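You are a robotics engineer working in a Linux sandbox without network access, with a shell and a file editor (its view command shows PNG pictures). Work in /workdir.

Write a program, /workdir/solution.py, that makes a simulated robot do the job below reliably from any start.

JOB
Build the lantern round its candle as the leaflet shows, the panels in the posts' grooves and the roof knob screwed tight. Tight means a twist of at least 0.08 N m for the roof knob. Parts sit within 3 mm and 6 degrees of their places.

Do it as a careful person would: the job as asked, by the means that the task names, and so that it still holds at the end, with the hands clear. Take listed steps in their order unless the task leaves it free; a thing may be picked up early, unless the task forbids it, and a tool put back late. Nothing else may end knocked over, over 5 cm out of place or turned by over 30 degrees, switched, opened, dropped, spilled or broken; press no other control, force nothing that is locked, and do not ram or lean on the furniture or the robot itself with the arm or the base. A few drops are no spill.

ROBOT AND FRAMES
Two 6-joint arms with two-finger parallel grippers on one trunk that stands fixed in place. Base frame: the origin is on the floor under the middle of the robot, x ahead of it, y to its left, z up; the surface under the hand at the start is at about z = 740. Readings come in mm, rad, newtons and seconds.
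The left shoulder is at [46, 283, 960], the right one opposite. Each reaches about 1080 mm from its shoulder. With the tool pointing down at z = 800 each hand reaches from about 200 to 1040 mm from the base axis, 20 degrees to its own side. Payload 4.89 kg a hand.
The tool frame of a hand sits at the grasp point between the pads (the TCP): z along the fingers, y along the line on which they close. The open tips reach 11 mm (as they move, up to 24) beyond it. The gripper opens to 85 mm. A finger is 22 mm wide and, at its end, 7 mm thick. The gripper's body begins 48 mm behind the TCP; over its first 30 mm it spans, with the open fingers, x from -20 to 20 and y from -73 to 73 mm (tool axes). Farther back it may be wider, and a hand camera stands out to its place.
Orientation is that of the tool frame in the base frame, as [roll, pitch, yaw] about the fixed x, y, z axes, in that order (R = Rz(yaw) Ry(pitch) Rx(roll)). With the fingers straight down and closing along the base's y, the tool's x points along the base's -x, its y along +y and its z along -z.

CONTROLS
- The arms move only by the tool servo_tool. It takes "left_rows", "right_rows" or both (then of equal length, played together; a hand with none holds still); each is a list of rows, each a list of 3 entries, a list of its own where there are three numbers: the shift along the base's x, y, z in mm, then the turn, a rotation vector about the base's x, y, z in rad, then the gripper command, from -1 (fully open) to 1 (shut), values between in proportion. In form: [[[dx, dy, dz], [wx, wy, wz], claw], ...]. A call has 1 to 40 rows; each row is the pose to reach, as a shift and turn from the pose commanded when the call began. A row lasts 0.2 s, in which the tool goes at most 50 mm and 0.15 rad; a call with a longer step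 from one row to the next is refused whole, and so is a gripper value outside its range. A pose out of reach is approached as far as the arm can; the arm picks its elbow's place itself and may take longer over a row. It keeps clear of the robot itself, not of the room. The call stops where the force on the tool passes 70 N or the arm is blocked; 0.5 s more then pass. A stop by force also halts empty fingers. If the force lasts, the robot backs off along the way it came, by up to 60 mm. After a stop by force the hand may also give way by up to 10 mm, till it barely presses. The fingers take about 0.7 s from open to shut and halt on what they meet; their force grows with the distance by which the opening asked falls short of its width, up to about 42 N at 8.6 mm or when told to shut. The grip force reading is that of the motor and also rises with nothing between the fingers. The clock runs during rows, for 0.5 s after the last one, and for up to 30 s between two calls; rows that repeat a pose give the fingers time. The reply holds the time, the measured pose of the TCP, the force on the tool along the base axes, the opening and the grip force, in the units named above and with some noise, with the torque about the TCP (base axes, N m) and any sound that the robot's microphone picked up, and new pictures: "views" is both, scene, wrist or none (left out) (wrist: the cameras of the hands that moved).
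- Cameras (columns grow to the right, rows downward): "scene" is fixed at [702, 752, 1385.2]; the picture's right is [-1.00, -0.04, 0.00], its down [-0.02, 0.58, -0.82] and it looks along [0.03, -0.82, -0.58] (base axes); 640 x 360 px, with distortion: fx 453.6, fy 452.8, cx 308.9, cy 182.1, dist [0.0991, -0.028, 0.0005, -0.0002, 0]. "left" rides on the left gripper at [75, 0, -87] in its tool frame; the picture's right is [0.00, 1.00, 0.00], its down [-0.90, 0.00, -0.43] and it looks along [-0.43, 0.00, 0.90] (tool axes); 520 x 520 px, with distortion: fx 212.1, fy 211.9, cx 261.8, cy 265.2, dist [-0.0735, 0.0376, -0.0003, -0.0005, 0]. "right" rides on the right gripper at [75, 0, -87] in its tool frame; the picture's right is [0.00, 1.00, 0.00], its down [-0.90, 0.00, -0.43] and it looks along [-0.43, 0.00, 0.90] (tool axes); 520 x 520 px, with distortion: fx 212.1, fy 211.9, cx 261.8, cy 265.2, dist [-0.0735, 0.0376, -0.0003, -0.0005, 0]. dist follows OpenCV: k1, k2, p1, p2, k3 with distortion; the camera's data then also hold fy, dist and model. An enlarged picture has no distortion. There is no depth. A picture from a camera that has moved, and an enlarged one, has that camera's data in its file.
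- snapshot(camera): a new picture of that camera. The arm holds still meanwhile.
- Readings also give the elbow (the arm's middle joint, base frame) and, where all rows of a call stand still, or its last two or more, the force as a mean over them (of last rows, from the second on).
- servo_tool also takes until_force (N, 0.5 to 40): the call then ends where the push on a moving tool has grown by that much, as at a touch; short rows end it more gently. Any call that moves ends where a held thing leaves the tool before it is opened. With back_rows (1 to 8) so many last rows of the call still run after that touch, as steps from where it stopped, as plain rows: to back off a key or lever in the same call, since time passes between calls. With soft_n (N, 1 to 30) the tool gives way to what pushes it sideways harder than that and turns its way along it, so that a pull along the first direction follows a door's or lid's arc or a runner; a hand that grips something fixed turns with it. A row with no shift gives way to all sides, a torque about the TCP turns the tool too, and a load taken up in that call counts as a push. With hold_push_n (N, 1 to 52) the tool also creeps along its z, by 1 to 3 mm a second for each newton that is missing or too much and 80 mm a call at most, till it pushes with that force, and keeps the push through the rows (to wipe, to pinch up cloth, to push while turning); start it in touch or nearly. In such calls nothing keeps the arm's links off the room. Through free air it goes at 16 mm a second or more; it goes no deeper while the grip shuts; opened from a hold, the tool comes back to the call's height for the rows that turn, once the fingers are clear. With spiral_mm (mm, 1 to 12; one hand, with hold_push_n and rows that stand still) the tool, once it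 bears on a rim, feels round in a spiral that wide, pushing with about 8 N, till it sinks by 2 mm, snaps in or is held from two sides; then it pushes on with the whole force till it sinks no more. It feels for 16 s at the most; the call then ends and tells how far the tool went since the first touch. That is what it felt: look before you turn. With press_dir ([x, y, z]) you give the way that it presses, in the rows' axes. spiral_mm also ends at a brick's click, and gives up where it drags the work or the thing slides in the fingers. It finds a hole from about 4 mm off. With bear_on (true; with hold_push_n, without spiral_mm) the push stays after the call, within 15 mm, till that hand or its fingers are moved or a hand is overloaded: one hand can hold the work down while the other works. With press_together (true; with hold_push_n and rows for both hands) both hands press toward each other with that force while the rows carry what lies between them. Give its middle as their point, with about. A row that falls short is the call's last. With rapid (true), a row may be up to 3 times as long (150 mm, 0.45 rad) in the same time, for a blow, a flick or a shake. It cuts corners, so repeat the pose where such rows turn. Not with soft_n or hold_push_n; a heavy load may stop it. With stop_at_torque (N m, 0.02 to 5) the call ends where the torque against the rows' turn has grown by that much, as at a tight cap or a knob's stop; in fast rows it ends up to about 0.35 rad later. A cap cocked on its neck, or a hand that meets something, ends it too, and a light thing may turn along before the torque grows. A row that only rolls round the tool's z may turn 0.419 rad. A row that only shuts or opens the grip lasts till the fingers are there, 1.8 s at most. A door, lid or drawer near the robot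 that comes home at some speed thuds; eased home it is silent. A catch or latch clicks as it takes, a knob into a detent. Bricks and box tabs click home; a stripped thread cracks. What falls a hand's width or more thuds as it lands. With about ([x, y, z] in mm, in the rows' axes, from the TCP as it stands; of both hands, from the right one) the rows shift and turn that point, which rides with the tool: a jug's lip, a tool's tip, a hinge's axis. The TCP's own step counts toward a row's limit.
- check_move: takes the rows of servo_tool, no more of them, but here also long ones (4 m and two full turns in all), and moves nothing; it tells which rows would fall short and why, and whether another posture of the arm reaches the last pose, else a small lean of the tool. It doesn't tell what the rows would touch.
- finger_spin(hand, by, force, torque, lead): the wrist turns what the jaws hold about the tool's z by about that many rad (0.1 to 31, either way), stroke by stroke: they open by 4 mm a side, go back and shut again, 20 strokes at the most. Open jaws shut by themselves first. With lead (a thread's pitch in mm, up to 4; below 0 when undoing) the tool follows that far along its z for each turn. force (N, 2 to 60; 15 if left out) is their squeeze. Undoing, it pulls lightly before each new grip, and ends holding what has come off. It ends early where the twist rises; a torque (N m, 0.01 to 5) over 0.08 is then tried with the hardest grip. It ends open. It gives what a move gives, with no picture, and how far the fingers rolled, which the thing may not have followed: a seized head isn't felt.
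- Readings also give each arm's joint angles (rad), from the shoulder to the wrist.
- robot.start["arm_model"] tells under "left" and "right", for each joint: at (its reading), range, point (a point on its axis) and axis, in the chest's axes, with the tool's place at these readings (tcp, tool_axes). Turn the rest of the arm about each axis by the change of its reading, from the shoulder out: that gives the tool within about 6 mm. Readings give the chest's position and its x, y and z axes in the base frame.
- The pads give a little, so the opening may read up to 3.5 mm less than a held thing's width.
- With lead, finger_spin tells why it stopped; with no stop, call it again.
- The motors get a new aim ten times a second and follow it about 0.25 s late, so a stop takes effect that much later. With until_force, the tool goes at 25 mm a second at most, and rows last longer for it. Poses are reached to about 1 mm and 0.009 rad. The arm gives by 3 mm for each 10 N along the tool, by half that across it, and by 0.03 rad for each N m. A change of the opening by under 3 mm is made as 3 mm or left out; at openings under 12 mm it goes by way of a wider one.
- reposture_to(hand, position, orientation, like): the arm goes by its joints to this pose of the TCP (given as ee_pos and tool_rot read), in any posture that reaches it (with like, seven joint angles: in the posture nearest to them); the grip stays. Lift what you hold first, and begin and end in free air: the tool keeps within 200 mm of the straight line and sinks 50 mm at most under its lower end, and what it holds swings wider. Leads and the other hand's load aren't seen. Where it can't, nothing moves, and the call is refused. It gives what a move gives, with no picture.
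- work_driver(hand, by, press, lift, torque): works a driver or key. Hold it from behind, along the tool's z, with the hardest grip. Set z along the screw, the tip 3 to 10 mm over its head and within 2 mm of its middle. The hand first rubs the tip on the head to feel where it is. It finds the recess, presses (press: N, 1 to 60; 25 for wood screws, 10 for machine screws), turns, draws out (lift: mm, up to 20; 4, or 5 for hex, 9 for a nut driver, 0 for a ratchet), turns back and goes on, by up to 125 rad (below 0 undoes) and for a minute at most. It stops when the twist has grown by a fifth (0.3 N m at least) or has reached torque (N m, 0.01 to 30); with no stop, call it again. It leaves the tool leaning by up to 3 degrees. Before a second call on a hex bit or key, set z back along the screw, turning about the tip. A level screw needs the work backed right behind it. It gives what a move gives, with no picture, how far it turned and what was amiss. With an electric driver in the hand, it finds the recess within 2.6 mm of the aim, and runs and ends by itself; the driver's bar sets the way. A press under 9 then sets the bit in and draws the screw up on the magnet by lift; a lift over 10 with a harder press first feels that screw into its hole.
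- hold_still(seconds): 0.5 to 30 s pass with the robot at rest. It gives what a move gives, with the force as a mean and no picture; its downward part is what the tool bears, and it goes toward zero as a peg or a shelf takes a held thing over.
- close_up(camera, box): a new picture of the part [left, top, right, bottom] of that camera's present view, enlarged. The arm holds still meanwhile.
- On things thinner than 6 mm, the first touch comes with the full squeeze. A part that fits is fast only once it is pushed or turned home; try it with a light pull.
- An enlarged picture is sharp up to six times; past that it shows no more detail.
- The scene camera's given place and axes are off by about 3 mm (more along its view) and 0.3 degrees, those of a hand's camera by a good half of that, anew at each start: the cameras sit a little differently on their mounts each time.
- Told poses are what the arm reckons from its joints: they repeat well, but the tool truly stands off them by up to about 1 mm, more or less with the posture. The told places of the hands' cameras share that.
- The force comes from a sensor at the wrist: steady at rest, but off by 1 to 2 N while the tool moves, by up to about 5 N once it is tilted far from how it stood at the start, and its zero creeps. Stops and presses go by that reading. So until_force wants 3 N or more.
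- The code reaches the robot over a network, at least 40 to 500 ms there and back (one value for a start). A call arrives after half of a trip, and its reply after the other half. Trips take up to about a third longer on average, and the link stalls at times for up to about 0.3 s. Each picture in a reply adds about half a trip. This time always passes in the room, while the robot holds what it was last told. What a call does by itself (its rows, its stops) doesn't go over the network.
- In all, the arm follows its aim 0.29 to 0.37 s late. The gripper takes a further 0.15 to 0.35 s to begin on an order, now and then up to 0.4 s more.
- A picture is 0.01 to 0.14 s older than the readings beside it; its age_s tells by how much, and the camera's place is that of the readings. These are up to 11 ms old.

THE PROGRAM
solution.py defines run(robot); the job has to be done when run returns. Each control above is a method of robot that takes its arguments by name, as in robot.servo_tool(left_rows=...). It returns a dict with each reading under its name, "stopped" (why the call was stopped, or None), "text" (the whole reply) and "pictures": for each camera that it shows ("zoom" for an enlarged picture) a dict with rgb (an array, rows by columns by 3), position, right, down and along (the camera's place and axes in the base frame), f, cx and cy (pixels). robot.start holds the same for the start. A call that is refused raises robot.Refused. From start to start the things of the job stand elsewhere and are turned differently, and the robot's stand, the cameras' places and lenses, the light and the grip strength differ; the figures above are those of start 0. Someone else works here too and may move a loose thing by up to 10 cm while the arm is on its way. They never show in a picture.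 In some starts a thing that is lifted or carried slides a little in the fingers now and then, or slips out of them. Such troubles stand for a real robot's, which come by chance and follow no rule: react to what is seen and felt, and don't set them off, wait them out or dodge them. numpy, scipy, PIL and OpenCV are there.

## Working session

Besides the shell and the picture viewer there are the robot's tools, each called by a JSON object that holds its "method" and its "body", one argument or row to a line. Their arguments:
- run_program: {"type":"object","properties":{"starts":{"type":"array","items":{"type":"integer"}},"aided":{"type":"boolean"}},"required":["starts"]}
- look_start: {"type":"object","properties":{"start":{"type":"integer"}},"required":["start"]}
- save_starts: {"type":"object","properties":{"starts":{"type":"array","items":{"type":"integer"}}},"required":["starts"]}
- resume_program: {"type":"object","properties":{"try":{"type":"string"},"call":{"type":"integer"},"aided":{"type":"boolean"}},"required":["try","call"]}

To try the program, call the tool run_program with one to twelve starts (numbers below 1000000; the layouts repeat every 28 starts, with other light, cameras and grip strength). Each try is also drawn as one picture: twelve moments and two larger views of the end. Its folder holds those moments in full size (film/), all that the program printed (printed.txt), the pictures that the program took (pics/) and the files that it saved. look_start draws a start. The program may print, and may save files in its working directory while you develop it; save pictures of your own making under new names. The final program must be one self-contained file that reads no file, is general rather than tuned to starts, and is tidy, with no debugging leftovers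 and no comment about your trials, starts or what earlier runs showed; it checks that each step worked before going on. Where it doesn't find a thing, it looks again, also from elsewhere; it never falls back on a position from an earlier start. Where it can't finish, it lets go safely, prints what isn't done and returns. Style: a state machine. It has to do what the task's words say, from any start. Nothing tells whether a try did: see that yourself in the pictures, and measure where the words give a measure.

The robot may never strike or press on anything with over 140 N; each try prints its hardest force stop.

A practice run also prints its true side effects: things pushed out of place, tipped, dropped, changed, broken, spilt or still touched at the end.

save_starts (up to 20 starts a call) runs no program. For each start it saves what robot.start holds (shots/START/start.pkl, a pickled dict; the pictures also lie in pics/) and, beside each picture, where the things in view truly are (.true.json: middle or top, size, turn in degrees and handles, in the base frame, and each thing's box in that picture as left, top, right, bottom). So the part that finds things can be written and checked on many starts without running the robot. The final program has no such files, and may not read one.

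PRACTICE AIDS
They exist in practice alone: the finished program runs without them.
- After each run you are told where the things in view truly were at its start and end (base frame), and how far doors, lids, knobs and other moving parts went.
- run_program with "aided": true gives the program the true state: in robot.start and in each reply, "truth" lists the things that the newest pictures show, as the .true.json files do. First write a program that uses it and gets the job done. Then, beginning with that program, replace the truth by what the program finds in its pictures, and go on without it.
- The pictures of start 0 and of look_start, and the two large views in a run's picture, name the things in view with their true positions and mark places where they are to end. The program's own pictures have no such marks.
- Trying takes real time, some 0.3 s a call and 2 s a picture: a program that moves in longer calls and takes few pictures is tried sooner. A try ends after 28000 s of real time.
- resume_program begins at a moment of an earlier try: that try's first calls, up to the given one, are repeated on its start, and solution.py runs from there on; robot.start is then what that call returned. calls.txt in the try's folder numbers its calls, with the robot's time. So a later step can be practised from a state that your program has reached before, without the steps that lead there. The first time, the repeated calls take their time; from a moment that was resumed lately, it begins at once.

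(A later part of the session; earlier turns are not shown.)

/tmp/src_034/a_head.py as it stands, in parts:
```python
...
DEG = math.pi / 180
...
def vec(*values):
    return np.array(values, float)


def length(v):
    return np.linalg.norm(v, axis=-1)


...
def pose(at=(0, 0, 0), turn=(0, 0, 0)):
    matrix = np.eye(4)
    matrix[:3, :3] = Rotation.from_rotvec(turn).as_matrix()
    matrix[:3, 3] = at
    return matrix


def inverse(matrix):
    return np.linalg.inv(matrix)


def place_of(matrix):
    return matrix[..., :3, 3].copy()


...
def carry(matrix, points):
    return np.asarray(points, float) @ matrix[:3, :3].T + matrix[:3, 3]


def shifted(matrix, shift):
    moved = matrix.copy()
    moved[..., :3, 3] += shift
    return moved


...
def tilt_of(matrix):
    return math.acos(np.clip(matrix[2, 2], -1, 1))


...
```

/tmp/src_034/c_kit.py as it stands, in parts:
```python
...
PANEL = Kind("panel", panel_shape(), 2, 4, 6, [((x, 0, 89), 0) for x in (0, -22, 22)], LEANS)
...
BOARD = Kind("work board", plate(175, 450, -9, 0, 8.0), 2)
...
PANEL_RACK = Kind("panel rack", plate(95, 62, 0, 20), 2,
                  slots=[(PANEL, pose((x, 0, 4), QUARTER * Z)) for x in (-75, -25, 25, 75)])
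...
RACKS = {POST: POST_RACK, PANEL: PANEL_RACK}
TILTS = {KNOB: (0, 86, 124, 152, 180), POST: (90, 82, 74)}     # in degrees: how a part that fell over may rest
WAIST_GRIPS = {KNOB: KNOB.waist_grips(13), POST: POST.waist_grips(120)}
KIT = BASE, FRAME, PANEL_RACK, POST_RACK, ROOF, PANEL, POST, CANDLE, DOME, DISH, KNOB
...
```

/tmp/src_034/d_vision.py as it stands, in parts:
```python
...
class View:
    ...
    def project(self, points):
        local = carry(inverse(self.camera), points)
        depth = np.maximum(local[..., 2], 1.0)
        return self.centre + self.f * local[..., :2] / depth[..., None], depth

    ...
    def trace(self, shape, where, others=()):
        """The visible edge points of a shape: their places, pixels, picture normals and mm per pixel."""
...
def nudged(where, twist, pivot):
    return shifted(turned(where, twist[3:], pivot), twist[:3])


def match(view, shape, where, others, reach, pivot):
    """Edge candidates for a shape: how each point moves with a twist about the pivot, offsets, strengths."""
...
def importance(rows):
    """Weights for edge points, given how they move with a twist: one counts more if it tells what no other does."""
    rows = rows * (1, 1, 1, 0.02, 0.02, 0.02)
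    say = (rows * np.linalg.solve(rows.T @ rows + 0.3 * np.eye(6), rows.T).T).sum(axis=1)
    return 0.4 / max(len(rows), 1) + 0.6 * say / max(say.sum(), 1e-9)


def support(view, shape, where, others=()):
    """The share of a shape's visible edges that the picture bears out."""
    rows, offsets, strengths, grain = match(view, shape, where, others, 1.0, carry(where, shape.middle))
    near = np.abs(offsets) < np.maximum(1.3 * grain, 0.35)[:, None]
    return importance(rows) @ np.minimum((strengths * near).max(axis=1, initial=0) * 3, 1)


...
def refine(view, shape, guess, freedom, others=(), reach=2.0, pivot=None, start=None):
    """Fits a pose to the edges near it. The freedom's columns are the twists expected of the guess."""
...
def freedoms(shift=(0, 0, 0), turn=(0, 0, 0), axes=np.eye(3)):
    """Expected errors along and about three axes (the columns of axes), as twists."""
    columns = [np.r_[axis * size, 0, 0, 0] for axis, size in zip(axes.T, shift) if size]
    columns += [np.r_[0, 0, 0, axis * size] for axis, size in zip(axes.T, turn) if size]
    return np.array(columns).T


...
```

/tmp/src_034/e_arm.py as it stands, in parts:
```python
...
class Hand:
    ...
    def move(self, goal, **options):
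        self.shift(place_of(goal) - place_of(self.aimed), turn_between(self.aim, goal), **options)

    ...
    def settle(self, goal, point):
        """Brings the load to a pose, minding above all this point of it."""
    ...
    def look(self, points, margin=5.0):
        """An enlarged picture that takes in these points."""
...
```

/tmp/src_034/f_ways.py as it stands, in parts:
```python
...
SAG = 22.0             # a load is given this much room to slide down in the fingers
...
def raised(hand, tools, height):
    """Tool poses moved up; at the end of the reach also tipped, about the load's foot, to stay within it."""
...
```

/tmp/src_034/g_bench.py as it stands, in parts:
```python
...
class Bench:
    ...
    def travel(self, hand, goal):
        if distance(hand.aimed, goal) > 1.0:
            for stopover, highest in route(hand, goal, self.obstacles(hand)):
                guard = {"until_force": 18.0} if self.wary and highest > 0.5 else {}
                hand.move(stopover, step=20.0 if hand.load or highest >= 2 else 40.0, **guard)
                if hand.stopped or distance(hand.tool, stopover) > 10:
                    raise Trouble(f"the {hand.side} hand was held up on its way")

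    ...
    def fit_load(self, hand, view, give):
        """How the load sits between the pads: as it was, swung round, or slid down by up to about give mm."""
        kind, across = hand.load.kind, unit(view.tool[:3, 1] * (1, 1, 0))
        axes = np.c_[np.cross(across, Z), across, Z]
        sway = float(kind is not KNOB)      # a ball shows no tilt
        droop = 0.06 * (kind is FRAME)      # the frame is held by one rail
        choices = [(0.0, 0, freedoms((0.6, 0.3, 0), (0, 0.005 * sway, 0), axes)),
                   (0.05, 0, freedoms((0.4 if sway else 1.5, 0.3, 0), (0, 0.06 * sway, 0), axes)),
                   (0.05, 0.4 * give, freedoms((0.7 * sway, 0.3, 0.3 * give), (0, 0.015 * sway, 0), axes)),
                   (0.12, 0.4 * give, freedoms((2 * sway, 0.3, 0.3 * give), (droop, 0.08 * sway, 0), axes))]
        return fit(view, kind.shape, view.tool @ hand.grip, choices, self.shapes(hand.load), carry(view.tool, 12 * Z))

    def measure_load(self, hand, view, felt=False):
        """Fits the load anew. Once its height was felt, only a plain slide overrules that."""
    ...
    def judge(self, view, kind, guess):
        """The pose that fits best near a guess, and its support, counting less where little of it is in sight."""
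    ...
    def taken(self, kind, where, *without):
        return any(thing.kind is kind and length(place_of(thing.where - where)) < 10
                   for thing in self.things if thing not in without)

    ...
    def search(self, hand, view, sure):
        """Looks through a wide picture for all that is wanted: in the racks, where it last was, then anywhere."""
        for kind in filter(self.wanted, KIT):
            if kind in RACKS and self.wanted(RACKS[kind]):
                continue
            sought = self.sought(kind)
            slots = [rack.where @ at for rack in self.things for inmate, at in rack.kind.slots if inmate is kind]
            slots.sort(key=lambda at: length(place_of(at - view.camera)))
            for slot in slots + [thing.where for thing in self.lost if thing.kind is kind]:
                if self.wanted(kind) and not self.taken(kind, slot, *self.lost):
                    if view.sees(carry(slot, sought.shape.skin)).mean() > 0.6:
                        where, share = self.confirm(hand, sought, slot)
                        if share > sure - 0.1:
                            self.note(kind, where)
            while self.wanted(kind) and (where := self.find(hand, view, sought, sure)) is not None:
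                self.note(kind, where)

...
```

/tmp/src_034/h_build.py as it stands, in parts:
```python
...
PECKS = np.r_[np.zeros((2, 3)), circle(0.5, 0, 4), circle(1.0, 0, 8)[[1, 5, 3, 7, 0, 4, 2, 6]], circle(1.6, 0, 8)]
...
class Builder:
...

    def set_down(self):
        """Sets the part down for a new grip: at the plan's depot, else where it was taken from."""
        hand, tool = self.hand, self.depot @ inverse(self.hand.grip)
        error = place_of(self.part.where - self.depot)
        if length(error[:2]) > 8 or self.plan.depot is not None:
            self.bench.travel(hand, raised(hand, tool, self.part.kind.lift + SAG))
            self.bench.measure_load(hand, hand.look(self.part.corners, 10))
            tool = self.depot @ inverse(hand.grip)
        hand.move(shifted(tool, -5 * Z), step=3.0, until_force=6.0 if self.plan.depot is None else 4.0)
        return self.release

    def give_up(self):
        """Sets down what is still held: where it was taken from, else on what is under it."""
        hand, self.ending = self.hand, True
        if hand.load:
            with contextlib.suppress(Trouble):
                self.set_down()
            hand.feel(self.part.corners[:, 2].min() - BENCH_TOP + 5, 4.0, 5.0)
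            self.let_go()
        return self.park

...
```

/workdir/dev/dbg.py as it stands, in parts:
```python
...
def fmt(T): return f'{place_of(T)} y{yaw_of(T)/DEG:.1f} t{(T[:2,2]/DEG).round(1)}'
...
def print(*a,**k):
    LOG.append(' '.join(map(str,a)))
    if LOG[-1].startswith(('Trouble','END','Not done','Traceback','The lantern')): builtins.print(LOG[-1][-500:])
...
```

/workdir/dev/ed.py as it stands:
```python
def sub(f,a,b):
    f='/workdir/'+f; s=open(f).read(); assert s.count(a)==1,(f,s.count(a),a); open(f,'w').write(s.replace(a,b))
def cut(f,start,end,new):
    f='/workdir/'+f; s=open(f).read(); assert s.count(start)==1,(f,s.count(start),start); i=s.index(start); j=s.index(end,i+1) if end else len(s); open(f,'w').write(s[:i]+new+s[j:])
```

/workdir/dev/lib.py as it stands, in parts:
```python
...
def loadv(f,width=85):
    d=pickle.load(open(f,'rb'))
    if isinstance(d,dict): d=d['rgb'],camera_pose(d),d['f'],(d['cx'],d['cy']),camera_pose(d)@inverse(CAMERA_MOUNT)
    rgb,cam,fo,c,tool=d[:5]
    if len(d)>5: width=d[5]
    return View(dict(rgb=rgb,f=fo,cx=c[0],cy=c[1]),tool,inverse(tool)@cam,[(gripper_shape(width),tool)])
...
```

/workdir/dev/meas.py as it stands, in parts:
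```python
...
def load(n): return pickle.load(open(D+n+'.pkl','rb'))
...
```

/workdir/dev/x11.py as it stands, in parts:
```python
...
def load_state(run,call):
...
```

View /workdir/pics/m1.png

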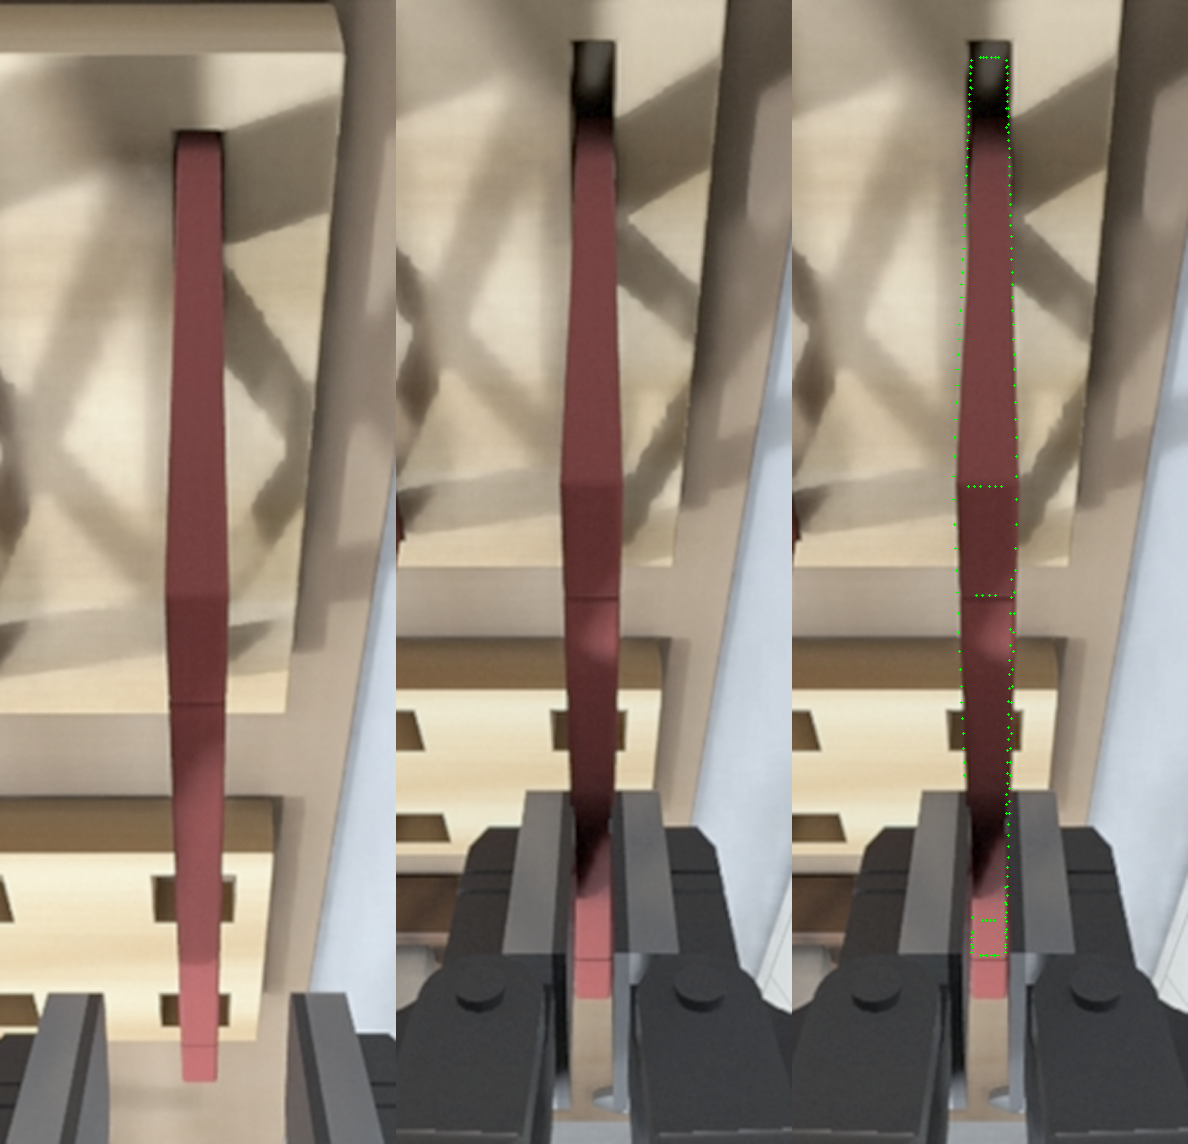

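```bash
cd /workdir/dev; cat > x21.py <<'E'
from x11 import *
R='/workdir/runs/034_start124/'
d=pickle.load(open(R+'v085.pkl','rb')); v=loadv(R+'v085.pkl',round(d[5])); kinds={k.name:k for k in KIT+(BOARD,)}
others=[(kinds[n].shape,w) for n,w in d[6] if length(place_of(w)-(919,292,758))>3]
W0=pose((919.25,297.9,781),90.15*DEG*Z); piv=carry(v.tool,12*Z)
P=vec((51.5,0,115),(37.5,0,115),(-37.5,0,115),(-51.5,0,115),(51.5,0,0)); obs=vec(486,597,958,997,118)/2.2
def W(p): return nudged(W0,vec(0,p[0],p[1],p[2]*DEG,0,0),piv)
print(v.project(carry(W0,P))[0][:,1],obs)
r=least_squares(lambda p:(v.project(carry(W(p),P))[0][:,1]-obs)*(1,1,1,1,.2),[0,0,0]); print(r.x,r.fun)
w=refine(v,PANEL.shape,W(r.x),freedoms((.3,.2,.2),(.002,0,.005)),others,1.0,piv); print(fmt(w),support(v,PANEL.shape,w,others))
for w in w,pose((919.26,292.38,758.42),-4*DEG*X)@pose(turn=90.1*DEG*Z):
    rows,off,st,gr=match(v,PANEL.shape,w,others,1.0,carry(w,PANEL.shape.middle)); near=np.abs(off)<np.maximum(1.3*gr,.35)[:,None]; e=np.minimum((st*near).max(axis=1)*3,1); imp=importance(rows)
    pts=carry(inverse(w),v.trace(PANEL.shape,w,others)[0])
    for p,a,b in zip(pts,e,imp):
        if b>.012: print(p,round(a,2),round(b,3),end=' | ')
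    print(len(pts),imp@e)
E
python3 x21.py
```

```text
[334.94 373.1  476.39 486.83  40.68] [220.91 271.36 435.45 453.18  53.64]
[  0.9  -19.42  -8.81] [-0.85  1.13 -0.49  0.13  0.49]
[919.09 282.76 762.85] yaw 89.83 tilt [0.05 8.73] 0.9030689732113752
[-51.5   1.5 115. ] 1.0 0.015 | [-51.5  -1.5 115. ] 1.0 0.015 | [ 51.5  -1.5 115. ] 1.0 0.015 | [ 51.5   1.5 115. ] 1.0 0.015 | [-51.5  -1.  115. ] 1.0 0.015 | [-51.5  -0.4 115. ] 1.0 0.015 | [-51.5   0.4 115. ] 1.0 0.015 | [-51.5   1.  115. ] 1.0 0.015 | [ 51.5  -1.  115. ] 1.0 0.015 | [ 51.5  -0.4 115. ] 1.0 0.015 | [ 51.5   0.4 115. ] 1.0 0.015 | [ 51.5   1.  115. ] 1.0 0.015 | [ 37.5  -1.  115. ] 1.0 0.012 | [ 37.5  -0.4 115. ] 1.0 0.012 | [ 37.5   0.4 115. ] 1.0 0.012 | [ 37.5   1.  115. ] 1.0 0.012 | 164 0.9030689732113752
[-51.5   1.5 115. ] 1.0 0.015 | [-51.5  -1.5 115. ] 1.0 0.015 | [ 51.5  -1.5 115. ] 1.0 0.015 | [ 51.5   1.5 115. ] 0.0 0.015 | [-51.5  -1.  115. ] 1.0 0.015 | [-51.5  -0.4 115. ] 1.0 0.015 | [-51.5   0.4 115. ] 1.0 0.015 | [-51.5   1.  115. ] 1.0 0.015 | [ 51.5  -1.  115. ] 1.0 0.015 | [ 51.5  -0.4 115. ] 1.0 0.015 | [ 51.5   0.4 115. ] 1.0 0.015 | [ 51.5   1.  115. ] 0.0 0.015 | [ 37.5  -1.  115. ] 1.0 0.012 | [ 37.5  -0.4 115. ] 1.0 0.012 | [ 37.5   0.4 115. ] 1.0 0.012 | [ 37.5   1.  115. ] 1.0 0.012 | 166 0.8013995277423727
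```

```bash
cd /workdir/dev; python3 - <<'E'
from ed import *
sub('src/g_bench.py','''                   (0.05, 0.4 * give, freedoms((0.7 * sway, 0.3, 0.3 * give), (0, 0.015 * sway, 0), axes)),
                   (0.12, 0.4 * give, freedoms((2 * sway, 0.3, 0.3 * give), (droop, 0.08 * sway, 0), axes))]
''','''                   (0.05, 0.4 * give, freedoms((0.7 * sway, 0.3, 0.3 * give), (0, 0.015 * sway, 0), axes))]
        choices += [(0.12, 0.4 * give, freedoms((2 * sway, 0.3, 0.3 * give), (droop, swing * sway, 0), axes))
                    for swing in ((0.08, 0.14) if kind is PANEL else (0.08,))]
''')
sub('src/c_kit.py','''TILTS = {''','''PERCHES = [pose((12 * side, 0, 9), -10 * side * DEG * Y) for side in (1, -1)]      # a panel on its slot's rim
TILTS = {''')
sub('src/g_bench.py','length(place_of(thing.where - where)) < 10','length(place_of(thing.where - where)) < 20')
sub('src/g_bench.py','''            slots.sort(key=lambda at: length(place_of(at - view.camera)))
''','''            slots.sort(key=lambda at: length(place_of(at - view.camera)))
            slots += [slot @ perch for slot in slots for perch in PERCHES if kind is PANEL]
''')
cut('src/h_build.py','    def set_down(self):','    def give_up','''    def set_down(self):
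        """Sets the part down for a new grip: at the plan's depot, else where it was taken from."""
        bench, hand, part, depot = self.bench, self.hand, self.part, self.depot
        for offset in PECKS[1:6]:
            if offset.any() or length(place_of(part.where - depot)[:2]) + 120 * abs(tilt_of(inverse(depot) @ part.where)) > 6:
                bench.travel(hand, raised(hand, depot @ inverse(hand.grip), part.kind.lift + SAG))
                bench.measure_load(hand, hand.look(part.corners, 10))
                hand.settle(shifted(depot, offset + (part.kind.lift + SAG / 2) * Z), np.zeros(3))
            hand.move(shifted(depot @ inverse(hand.grip), offset - 5 * Z), step=3.0, until_force=5.0)
            if (part.where - depot)[2, 3] < 3.5:
                break
        return self.release

''')
E
cat >> x21.py <<'E'
b=load_state('034_start124',230); B=b.bench; h=b.hand; h.load=b.part; h.grip=inverse(v.tool)@W0
w,s=B.fit_load(h,v,PANEL.grasp); print(fmt(w),s)
b=load_state('034_start124',241); B=b.bench; B.lost=[b.part]
rack=[t for t in B.things if t.kind is PANEL_RACK][0]
for n in 86,87,91,93,94,97,100:
    v=loadv(R+f'v{n:03d}.pkl',23); slot=rack.where@PANEL_RACK.slots[3][1]
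    if slot[0,3]<900: slot=rack.where@PANEL_RACK.slots[0][1]
    print(n,round(v.f),' | '.join(f'{s:.2f} {fmt(w)}' for w,s in [B.judge(v,PANEL,slot@p) for p in PERCHES]))
E
python3 x21.py | tail -8
```

```text
[919.41 284.04 763.21] yaw 90.15 tilt [-0.02  8.4 ] 0.8593117245728703
86 478 0.63 [915.9  309.59 762.28] yaw 98.85 tilt [ 1.58 -7.72] | 0.88 [918.45 285.13 760.43] yaw 89.73 tilt [ 0.51 10.07]
87 823 0.51 [916.1  310.3  761.49] yaw 99.54 tilt [ 1.91 -8.11] | 0.90 [918.55 285.3  760.81] yaw 89.80 tilt [ 0.5  10.06]
91 1273 0.38 [916.54 310.06 762.29] yaw 96.55 tilt [ 2.11 -8.28] | 0.84 [918.52 285.44 761.33] yaw 89.90 tilt [ 0.45 10.  ]
93 480 0.52 [916.18 310.3  761.56] yaw 96.90 tilt [ 2.46 -9.58] | 0.89 [918.42 285.2  760.31] yaw 89.82 tilt [ 0.46 10.04]
94 1258 0.36 [916.28 310.39 762.04] yaw 97.49 tilt [ 2.59 -9.77] | 0.84 [918.17 285.47 761.39] yaw 89.93 tilt [0.48 9.97]
97 928 0.49 [918.05 309.53 761.24] yaw 93.26 tilt [  0.91 -10.77] | 0.84 [919.18 284.99 760.82] yaw 89.74 tilt [ 0.11 10.11]
100 1228 0.26 [917.28 312.28 761.5 ] yaw 94.95 tilt [-1.72 -8.28] | 0.82 [926.22 290.93 756.35] yaw 91.07 tilt [-1.95  8.63]
```

```bash
cd /workdir; ls; ls src dev; wc -l src/*.py; awk 'length>120 {print FILENAME": "FNR}' src/*.py
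```

```text
__pycache__
dev
old
pics
runs
shots
solution.py
src
start0
tools_layouts.py
dev:
_res.py
a.pkl
an6.py
build.sh
cal.py
carries.pkl
dbg.py
dims.py
ed.py
ev2.py
ev3.py
ev3s.py
ev4.py
ev5.py
ev_seat.py
kin.py
knobfit.py
lib.py
lint.py
m2.py
meas.py
mkset.py
mont.py
r11.pkl
rep.py
res.py
sim.py
st1.py
st2.py
st3.py
st4.py
stop_survey.py
t1.py
t10.py
t11.py
t11s.py
t12.py
t13.py
t2.py
t3.py
t4.py
t5.py
t6.py
t7.py
t8.py
t9.py
x1.py
x10.py
x11.py
x12.py
x13.py
x14.py
x15.py
x16.py
x17.py
x18.py
x19.py
x2.py
x20.py
x21.py
x3.py
x4.py
x5.py
x6.py
x7.py
x8.py
x9.py
x_knob.py
x_lib.py
x_post.py

src:
a_head.py
b_shapes.py
c_kit.py
d_vision.py
e_arm.py
f_ways.py
g_bench.py
h_build.py
  120 src/a_head.py
  134 src/b_shapes.py
  184 src/c_kit.py
  228 src/d_vision.py
  140 src/e_arm.py
  126 src/f_ways.py
  421 src/g_bench.py
  401 src/h_build.py
 1754 total
src/h_build.py: 352
```

```bash
cd /workdir; cat src/h_build.py
```

```text
# ---------------------------------------------------------------------------------------------
# The state machine: each state does one step, checks it and gives the next state.
#
#   begin -> survey -> choose -> view_seat -> sight -> pick -> bring -> (sound) -> enter -> lower -> release
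#   release -> choose, for the next part; the knob goes by tighten; the end is inspect -> park.
#   A part that has fallen over or stands too cramped goes choose -> sight -> pick -> set_down -> release.
#   Any trouble leads to recover, and from there by set_down or release to a new survey.
# ---------------------------------------------------------------------------------------------

HOVER = 3.0             # how high over its hole a part is lined up
APPROACH = SAG + 18     # and how high it is brought there
SOUNDED = POST, PANEL, KNOB     # how far down these hang in the fingers is hard to see
PECKS = np.r_[np.zeros((2, 3)), circle(0.5, 0, 4), circle(1.0, 0, 8)[[1, 5, 3, 7, 0, 4, 2, 6]], circle(1.6, 0, 8)]
CANT = 4.5 * DEG        # a panel goes into its grooves corner by corner
RACK_PLAY = 2.2 * DEG   # how far a panel may be tipped in its rack, to bring it within reach
TIGHT = 0.13            # N m, well over what the job asks
PATIENCE = 12           # how often a state may come round before one more part is in its place


def entries(seat, grip):
    """The part's poses, as seen from its seat, where it meets a rim; each with the point that is to go in."""
    if seat.kind is not PANEL:
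        return [(pose(seat.depth * Z), np.zeros(3))]
    far = -np.sign(grip[0, 0])      # the end that is turned away from the camera goes first
    corners = [side * 51.5 * X for side in (far, -far)]
    return [(pose(corner * 51 / 51.5 + seat.depth * Z, far * CANT * Y) @ pose(-corner), corner) for corner in corners]


class Builder:
    def __init__(self, robot):
        self.robot, self.bench = robot, Bench(robot)
        self.hand = self.bench.hands[1]
        self.seat = self.part = self.plan = self.depot = None
        self.snags = 0                              # troubles since the part was picked up
        self.shunned = collections.Counter()        # troubles by hand, kind of part and hold
        self.missed = []                            # things looked for anew since the last part went in
        self.tight = self.ending = False
        self.doubts = []

    def run(self):
        state, visits = self.begin, collections.Counter()
        while state:
            stage = state, len(self.bench.built)
            visits[stage] += 1
            try:
                state = state() if visits[stage] <= PATIENCE else self.give_up
            except Exception as trouble:        # also a refused call, or a picture that no fit can use
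                print(f"Trouble: {trouble}")
                state = None if self.ending else self.recover
        self.report()

    def begin(self):
        for hand in self.bench.hands:
            hand.shift(max(hand.home[2, 3] - hand.tool[2, 3], 0) * Z)
        self.bench.find_board()
        return self.survey

    def survey(self):
        if not self.hand.load:
            self.part = None
        self.bench.survey()
        return self.bring if self.hand.load else self.choose

    def choose(self):
        """Ticks off a part that is in its place. Then takes the farthest open seat of the leaflet's
        next step, and the part, hand and grip that suit it."""
        bench, self.part = self.bench, None
        seats = next(filter(None, ([seat for seat in step if not seat.thing] for step in bench.steps)), None)
        if seats is None:
            return self.inspect
        kind = seats[0].kind
        parts = [thing for thing in bench.things if thing.kind is kind and thing not in bench.built + bench.lost]
        for seat, part in itertools.product(seats, parts):
            if bench.at_seat(seat, part):
                if bench.in_place(seat, part) and (self.tight or not seat.thread):
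                    part.where = min(part.where @ kind.turns, key=lambda turn: distance(turn, bench.home(seat)))
                    seat.thing, bench.wary, self.missed = part, bench.wary and bool(bench.lost), []
                    return self.choose
                seats, parts = [seat], [part]
                break
        if not parts or bench.base in bench.lost:
            raise Trouble(f"the {(kind if not parts else BASE).name} is not to be found")
        seats = sorted(seats, key=lambda seat: -bench.goal(seat)[0, 3])[:len(parts)]
        awkward = next(filter(self.awkward, parts), None)
        plan = min(min(self.regrips(hand, awkward)) for hand in bench.hands) if awkward else self.assign(seats, parts)
        if plan.cost >= 6 * BARRED:
            raise Trouble(f"no grip takes the {kind.name} to its place")
        bench.take_up(plan.hand)
        self.seat, self.plan, self.hand, self.part = seats[0], plan, plan.hand, plan.part
        self.part.where = self.part.where @ plan.pick_grip @ inverse(plan.place_grip)
        return self.sight if awkward else self.view_seat

    def assign(self, seats, parts):
        """The plan for the first seat that leaves good ones for the others; a part out of its rack goes first."""
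        plans = [min(pair) for pair in zip(*(self.plans(hand, seats, parts) for hand in self.bench.hands))]
        costs = np.reshape([plan.cost for plan in plans], (len(seats), -1))
        costs[0] -= [BARRED * (part.where[2, 3] < BOARD_TOP + 3) for part in parts]
        costs[1:] = np.minimum(costs[1:], BARRED)
        return plans[linear_sum_assignment(costs)[1][0]]

    def aversions(self, hand, kind, grips):
        return vec(*[[20 * self.shunned[hand, kind, hold] ** 2] for hold in range(len(grips))])

    def plans(self, hand, seats, parts):
        """For each seat and each part, this hand's best plan; later seats need not mind the other parts."""
        bench, kind = self.bench, seats[0].kind
        room, tips = bench.surroundings(hand), (0.0, -RACK_PLAY) if kind is PANEL else (0.0,)

        @functools.cache
        def picks(part, tip, later):
            where, obstacles = tipped(part.where, tip * Y), room + bench.shapes(*(parts if later else [part]))
            return grip_costs(hand, kind, kind.grips, where, obstacles, kind.lift) + 30 * bool(tip)

        for seat in seats:
            later = seat is not seats[0]
            gone = [part for part in parts if later or bench.at_seat(seat, part)]
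            goal, obstacles = bench.goal(seat), room + bench.shapes(*gone)
            places = grip_costs(hand, kind, kind.grips, goal, obstacles, seat.depth + 15)
            tools = np.array([goal @ entries(seat, grip)[0][0] @ grip for grip in kind.grips.reshape(-1, 4, 4)])
            places += 6 * risk(hand, shifted(tools, HOVER * Z), obstacles, kind.width).reshape(places.shape)
            places += kind.dislikes[:, None] + self.aversions(hand, kind, kind.grips) + 10 * (hand is not self.hand)
            for part in parts:
                yield min(best_plan(hand, part, kind.grips, picks(part, tip, later), places, tip=tip) for tip in tips)

    def awkward(self, part):
        """Whether a part needs a regrip: it has fallen over, or it is the knob and has no room above it."""
        bench = self.bench
        if fallen(part.where) or part.kind is not KNOB or part.where[2, 3] > BOARD_TOP + 3:
            return fallen(part.where)
        tools = [shifted(part.where @ KNOB.grips[0], rise * Z) for rise in (35, 60)]
        return all(sum(risk(hand, above, bench.surroundings(hand) + bench.shapes(part), KNOB.opening)
                       for above in tools).min() > 9 for hand in bench.hands)

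    def regrips(self, hand, part):
        """This hand's plans to set a part down in a clearing: upright, or else so that it can be stood up next."""
        bench, kind, grips = self.bench, part.kind, WAIST_GRIPS[part.kind]
        obstacles = bench.surroundings(hand) + bench.shapes(part)
        picks = grip_costs(hand, kind, grips, part.where, obstacles, 25) + self.aversions(hand, kind, grips)
        for spot, heading in itertools.product(bench.clearings(part), range(0, 360, 60)):
            depots = [kind.resting(spot, tilt, heading * DEG) for tilt in (0, QUARTER)]
            standing, lying = (grip_costs(hand, kind, grips, depot, obstacles, 25) for depot in depots)
            lying += 300 + (standing.min(axis=1) + lying.min(axis=1)).min()
            for depot, places in zip(depots, (standing, lying)):
                yield best_plan(hand, part, grips, picks, places, depot=depot)

    def view_seat(self):
        """Measures what is to bear the part, while the hand is still empty."""
        bench, hand = self.bench, self.hand
        marks = bench.marks(self.seat) + 0.5 * Z
        middle, bearers = marks.mean(axis=0), [bearer.thing for bearer, _ in self.seat.marks]
        span = np.ptp(marks, axis=0).max()
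        liked = hand.aiming(bench.goal(self.seat) @ self.plan.place_grip, middle, 190 + 0.4 * span)
        hand.jaws(OPEN)
        bench.face(hand, marks, liked, subjects=bearers + [self.part])
        view = hand.look(marks, 45)
        if not bench.measure_lantern(view, 3.0, middle):
            raise Trouble("the lantern is not as it was left")
        for bearer in bearers:
            if bearer is not bench.base:
                bench.measure(view, bearer, 1.0)
        return self.sight

    def sight(self):
        """Makes sure, from a safe height, that the part and the things round it are still there."""
        bench, hand, part = self.bench, self.hand, self.part
        before, corners, missing = part.where, part.corners, len(bench.lost)
        liked = hand.aiming(part.where @ self.plan.place_grip, carry(part.where, part.shape.high[2] * Z), 230)
        bench.face(hand, carry(part.where, part.shape.skin), liked, corners[:, 2].max() + 25, [part])
        if not bench.measure(hand.look(corners, 25), part, 4.0):
            self.miss_part()
        bench.check(hand, part, *self.missed)
        if len(bench.lost) > missing:
            self.missed += bench.lost
            return self.survey
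        return self.pick if distance(before, part.where) < 8 else self.choose

    def miss_part(self):
        """Has the part looked for anew; if it is missed a second time, it is also come at in another way."""
        self.shunned[self.hand, self.part.kind, self.plan.hold] += self.part in self.missed
        self.missed.append(self.part)
        self.bench.lose(self.part)

    def pick(self):
        """Measures the part from right above, grips it and lifts it clear."""
        bench, hand, part, plan = self.bench, self.hand, self.part, self.plan
        kind, before, seated = part.kind, part.where, bench.at_seat(self.seat, part)
        hand.jaws(kind.opening)
        bench.travel(hand, raised(hand, tipped(part.where, plan.tip * Y) @ plan.place_grip, kind.rise))
        if not bench.measure(hand.look(part.corners, 10), part, 2.1):
            self.miss_part()
            return self.survey
        if distance(before, part.where) > 30:
            return self.choose
        origin = tipped(part.where, plan.tip * Y)
        self.depot, self.snags = origin if plan.depot is None else plan.depot, 0
        tool = origin @ plan.place_grip
        hand.move(raised(hand, tool, kind.rise), step=10.0)
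        hand.move(tool, step=4.0, until_force=8.0)
        if distance(hand.tool, tool) > 4:
            raise Trouble(f"the fingers meet something on their way round the {kind.name}")
        if seated and self.seat.thread:
            return self.tighten
        hand.jaws(0)
        if abs(hand.width - kind.width + 1) > 3.5:
            raise Trouble(f"the fingers have not closed on the {kind.name}")
        miss = inverse(hand.tool) @ tool        # the pads square the part up, but leave it as it is in their plane
        hand.load = part
        hand.grip = pose(place_of(miss) * (1, 0, 1), turn_between(pose(), miss) * Y) @ inverse(plan.place_grip)
        lift = self.seat.depth + 15 - min(self.height(), self.seat.depth) if seated else kind.lift
        hand.move(raised(hand, hand.aimed, lift), step=5.0, until_force=15.0)
        if hand.stopped:
            hand.load = None
            raise Trouble(f"the {kind.name} does not come free")
        lifted = part.where
        bench.measure_load(hand, hand.look(part.corners, 10))
        slide = (lifted - part.where)[2, 3]
        return self.bring if slide < 0.45 * kind.grasp and plan.depot is None else self.set_down

    def bring(self):
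        """Carries the part over its seat, and looks whether either has shifted."""
        bench, hand, seat = self.bench, self.hand, self.seat
        bench.travel(hand, raised(hand, bench.goal(seat) @ inverse(hand.grip), seat.depth + APPROACH))
        view = hand.look(np.r_[self.part.corners, bench.marks(seat)], 25)
        bench.measure_load(hand, view)
        if not bench.measure_lantern(view, 2.0, bench.marks(seat).mean(axis=0)):
            raise Trouble("the lantern is not as it was left")
        return self.sound if seat.kind in SOUNDED else self.enter

    def sound(self):
        """Touches the rim beside the hole with the part's foot, to feel how far down it hangs."""
        bench, hand, seat, part = self.bench, self.hand, self.seat, self.part
        goal = bench.goal(seat)
        aside = PITCH * goal[:3, 0] if seat.kind is PANEL else 6 * hand.tool[:3, 1]
        tools = np.array([shifted(goal, side * aside) @ inverse(hand.grip) for side in (1, -1)])
        tool = tools[np.argmin(risk(hand, shifted(tools, (seat.depth + APPROACH) * Z), bench.obstacles(hand)))]
        hand.move(raised(hand, tool, seat.depth + APPROACH), step=15.0)
        hand.move(raised(hand, tool, seat.depth + 5), step=2.5, until_force=4.0)
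        if not (hand.stopped or hand.feel(22, 1.2)):
            raise Trouble(f"the {part.kind.name} does not touch the rim")
        hand.grip = inverse(hand.tool) @ shifted(part.where, (seat.depth - self.height()) * Z)
        hand.shift(9 * Z)
        bench.measure_load(hand, hand.look(part.corners, 10), felt=True)
        return self.enter

    def enter(self):
        """Lines the part up by sight and pecks with it until it goes in."""
        bench, hand, seat = self.bench, self.hand, self.seat
        for entry, point in entries(seat, inverse(hand.grip)):
            for offset in PECKS:
                hand.settle(shifted(bench.goal(seat) @ entry, HOVER * Z), point)
                if not self.look_at_seat():
                    raise Trouble("the lantern is not as it was left")
                rim = shifted(bench.goal(seat) @ entry, offset)
                hand.settle(shifted(rim, HOVER * Z), point)
                if not hand.feel(HOVER + 6.5, 1.5, 3.5) and seat.kind is PANEL:     # it may have swung instead
                    self.look_at_seat()
                if carry(self.part.where, point)[2] < carry(rim, point)[2] - min(3.2, seat.depth - 1.0):
                    break
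            else:
                raise Trouble(f"the {seat.kind.name} does not go in")
        return self.lower

    def look_at_seat(self):
        """Measures the part and the lantern in one picture; tells whether the lantern was made out."""
        bench, hand = self.bench, self.hand
        marks = bench.marks(self.seat)
        view = hand.look(np.vstack([self.part.corners] + [marks + corner for corner in square(10, 0)]), 6)
        bench.measure_load(hand, view, felt=self.seat.kind in SOUNDED)
        return bench.measure_lantern(view, 0.7, marks.mean(axis=0))

    def height(self):
        return (self.part.where - self.bench.goal(self.seat))[2, 3]

    def lower(self):
        """Lets the part down until its seat bears it; where it catches on the way, it is lifted and rocked."""
        bench, hand, seat = self.bench, self.hand, self.seat
        if seat.kind is PANEL:
            hand.settle(shifted(bench.goal(seat), (seat.depth - 11) * Z), np.zeros(3))
        for force in 5.0, 7.0, 9.0, 12.0:
            if self.height() > 10 and hand.feel(self.height() - 6, 3.5, 5.0):
                hand.shift(np.clip(seat.depth - 8 - self.height(), 1, 15) * Z)
                for way in 1, -2, 1:
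                    hand.shift(way * 0.3 * force * hand.tool[:3, 1])
            elif hand.feel(max(self.height(), 0) + 3 + 0.7 * force, 1.5, force) and self.height() < 2.2:
                return self.tighten if seat.thread else self.release
            else:
                self.look_at_seat()
                hand.shift(np.clip(place_of(bench.goal(seat) - self.part.where), -1, 1) * (1, 1, 0) + Z)
        if self.height() < seat.depth - 8:      # caught deep in its seat, it is let go rather than pulled at
            return self.release
        raise Trouble(f"the {seat.kind.name} does not come down on its seat")

    def tighten(self):
        """Spins the knob on until the wrist feels the torque."""
        hand, axis = self.hand, place_of(self.bench.goal(self.seat))
        hand.load, self.tight = None, False
        for _ in range(5):
            if hand.spin(20.0, TIGHT):
                self.tight = True
                return self.release
            hand.shift((axis - place_of(hand.aimed)) * (1, 1, 0))
        raise Trouble("the knob does not come tight")

    def let_go(self):
        hand, kind = self.hand, self.part.kind
        hand.load = None
        hand.jaws(kind.opening)
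        hand.move(raised(hand, hand.aimed, kind.rise), step=8.0)

    def release(self):
        """Lets go, draws back and looks where the part has stayed."""
        bench, part, seat = self.bench, self.part, self.seat
        self.let_go()
        if bench.at_seat(seat, part):
            home = bench.home(seat)
            rise = (part.where - home)[2, 3]
            guesses = [home, shifted(home, rise * Z)] if 5 < rise < seat.depth + seat.thread else [home]
            view = self.hand.look(np.r_[part.corners, carry(home, part.shape.corners)], 10)
            shares = [bench.fit_resting(view, part.kind, guess, 1.5, bench.shapes(part))[1] for guess in guesses]
            part.where = guesses[-1] if shares[-1] > shares[0] + 0.05 else home
            if bench.measure(view, part, 1.5):
                return self.survey if bench.lost else self.choose
        elif part.corners[:, 2].min() > BOARD_TOP + 6:
            part.where = pose(place_of(part.where) * (1, 1, 0) + BOARD_TOP * Z, yaw_of(part.where) * Z)
        bench.lose(part)
        return self.survey

    def recover(self):
        """Draws back, and has the lantern and a part that is no longer held looked for anew."""
        bench, hand = self.bench, self.hand
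        if not bench.base:
            return self.begin
        bench.wary = True
        bench.lose(bench.base)
        if not self.part:
            return self.survey
        self.shunned[hand, self.part.kind, self.plan.hold] += 1
        if not hand.load:
            return self.release
        top = max(thing.corners[:, 2].max() for thing in bench.built) + 5
        lift = np.clip(top - self.part.corners[:, 2].min(), 10, 140)
        hand.move(raised(hand, hand.aimed, lift), step=10.0, until_force=20.0)
        self.snags += 1
        return self.survey if self.snags < 2 and self.plan.depot is None else self.set_down

    def set_down(self):
        """Sets the part down for a new grip: at the plan's depot, else where it was taken from."""
        bench, hand, part, depot = self.bench, self.hand, self.part, self.depot
        for offset in PECKS[1:6]:
            if offset.any() or length(place_of(part.where - depot)[:2]) + 120 * abs(tilt_of(inverse(depot) @ part.where)) > 6:
                bench.travel(hand, raised(hand, depot @ inverse(hand.grip), part.kind.lift + SAG))
                bench.measure_load(hand, hand.look(part.corners, 10))
                hand.settle(shifted(depot, offset + (part.kind.lift + SAG / 2) * Z), np.zeros(3))
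            hand.move(shifted(depot @ inverse(hand.grip), offset - 5 * Z), step=3.0, until_force=5.0)
            if (part.where - depot)[2, 3] < 3.5:
                break
        return self.release

    def give_up(self):
        """Sets down what is still held: where it was taken from, else on what is under it."""
        hand, self.ending = self.hand, True
        if hand.load:
            with contextlib.suppress(Trouble):
                self.set_down()
            hand.feel(self.part.corners[:, 2].min() - BENCH_TOP + 5, 4.0, 5.0)
            self.let_go()
        return self.park

    def inspect(self):
        """Looks the finished lantern over from two sides."""
        bench, hand, shares = self.bench, self.hand, {}
        corners = np.vstack([part.corners for part in bench.built])
        self.ending = True
        for yaw in -40 * DEG, 40 * DEG:
            with contextlib.suppress(NoWay):
                liked = hand.aiming(tool_pose(Z, yaw, 25 * DEG), carry(bench.base.where, 130 * Z), 360)
                bench.face(hand, corners[::20], liked, subjects=bench.built)
                view = hand.look(corners, 10)
                bench.measure_lantern(view, 2.0, place_of(bench.base.where))
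                for part in bench.built:
                    if len(view.trace(part.shape, part.where, bench.shapes(part))[0]) > 25:
                        share = bench.fit_resting(view, part.kind, part.where, 1.0, bench.shapes(part))[1]
                        shares[part] = max(share, shares.get(part, 0.0))
        self.doubts = [part.kind.name for part, share in shares.items() if share < 0.7 * SURE]
        return self.park

    def park(self):
        for hand in self.bench.hands:
            self.bench.travel(hand, hand.home)

    def report(self):
        undone = [f"{seat.kind.name} not in its place" for seat in self.bench.seats if not seat.thing]
        undone += [f"{name} no longer seen in its place" for name in self.doubts]
        undone += ["roof knob not tight"] * (not self.tight)
        print("Not done: " + "; ".join(undone) if undone else "The lantern is built and its knob is tight.")


def run(robot):
    Builder(robot).run()
```

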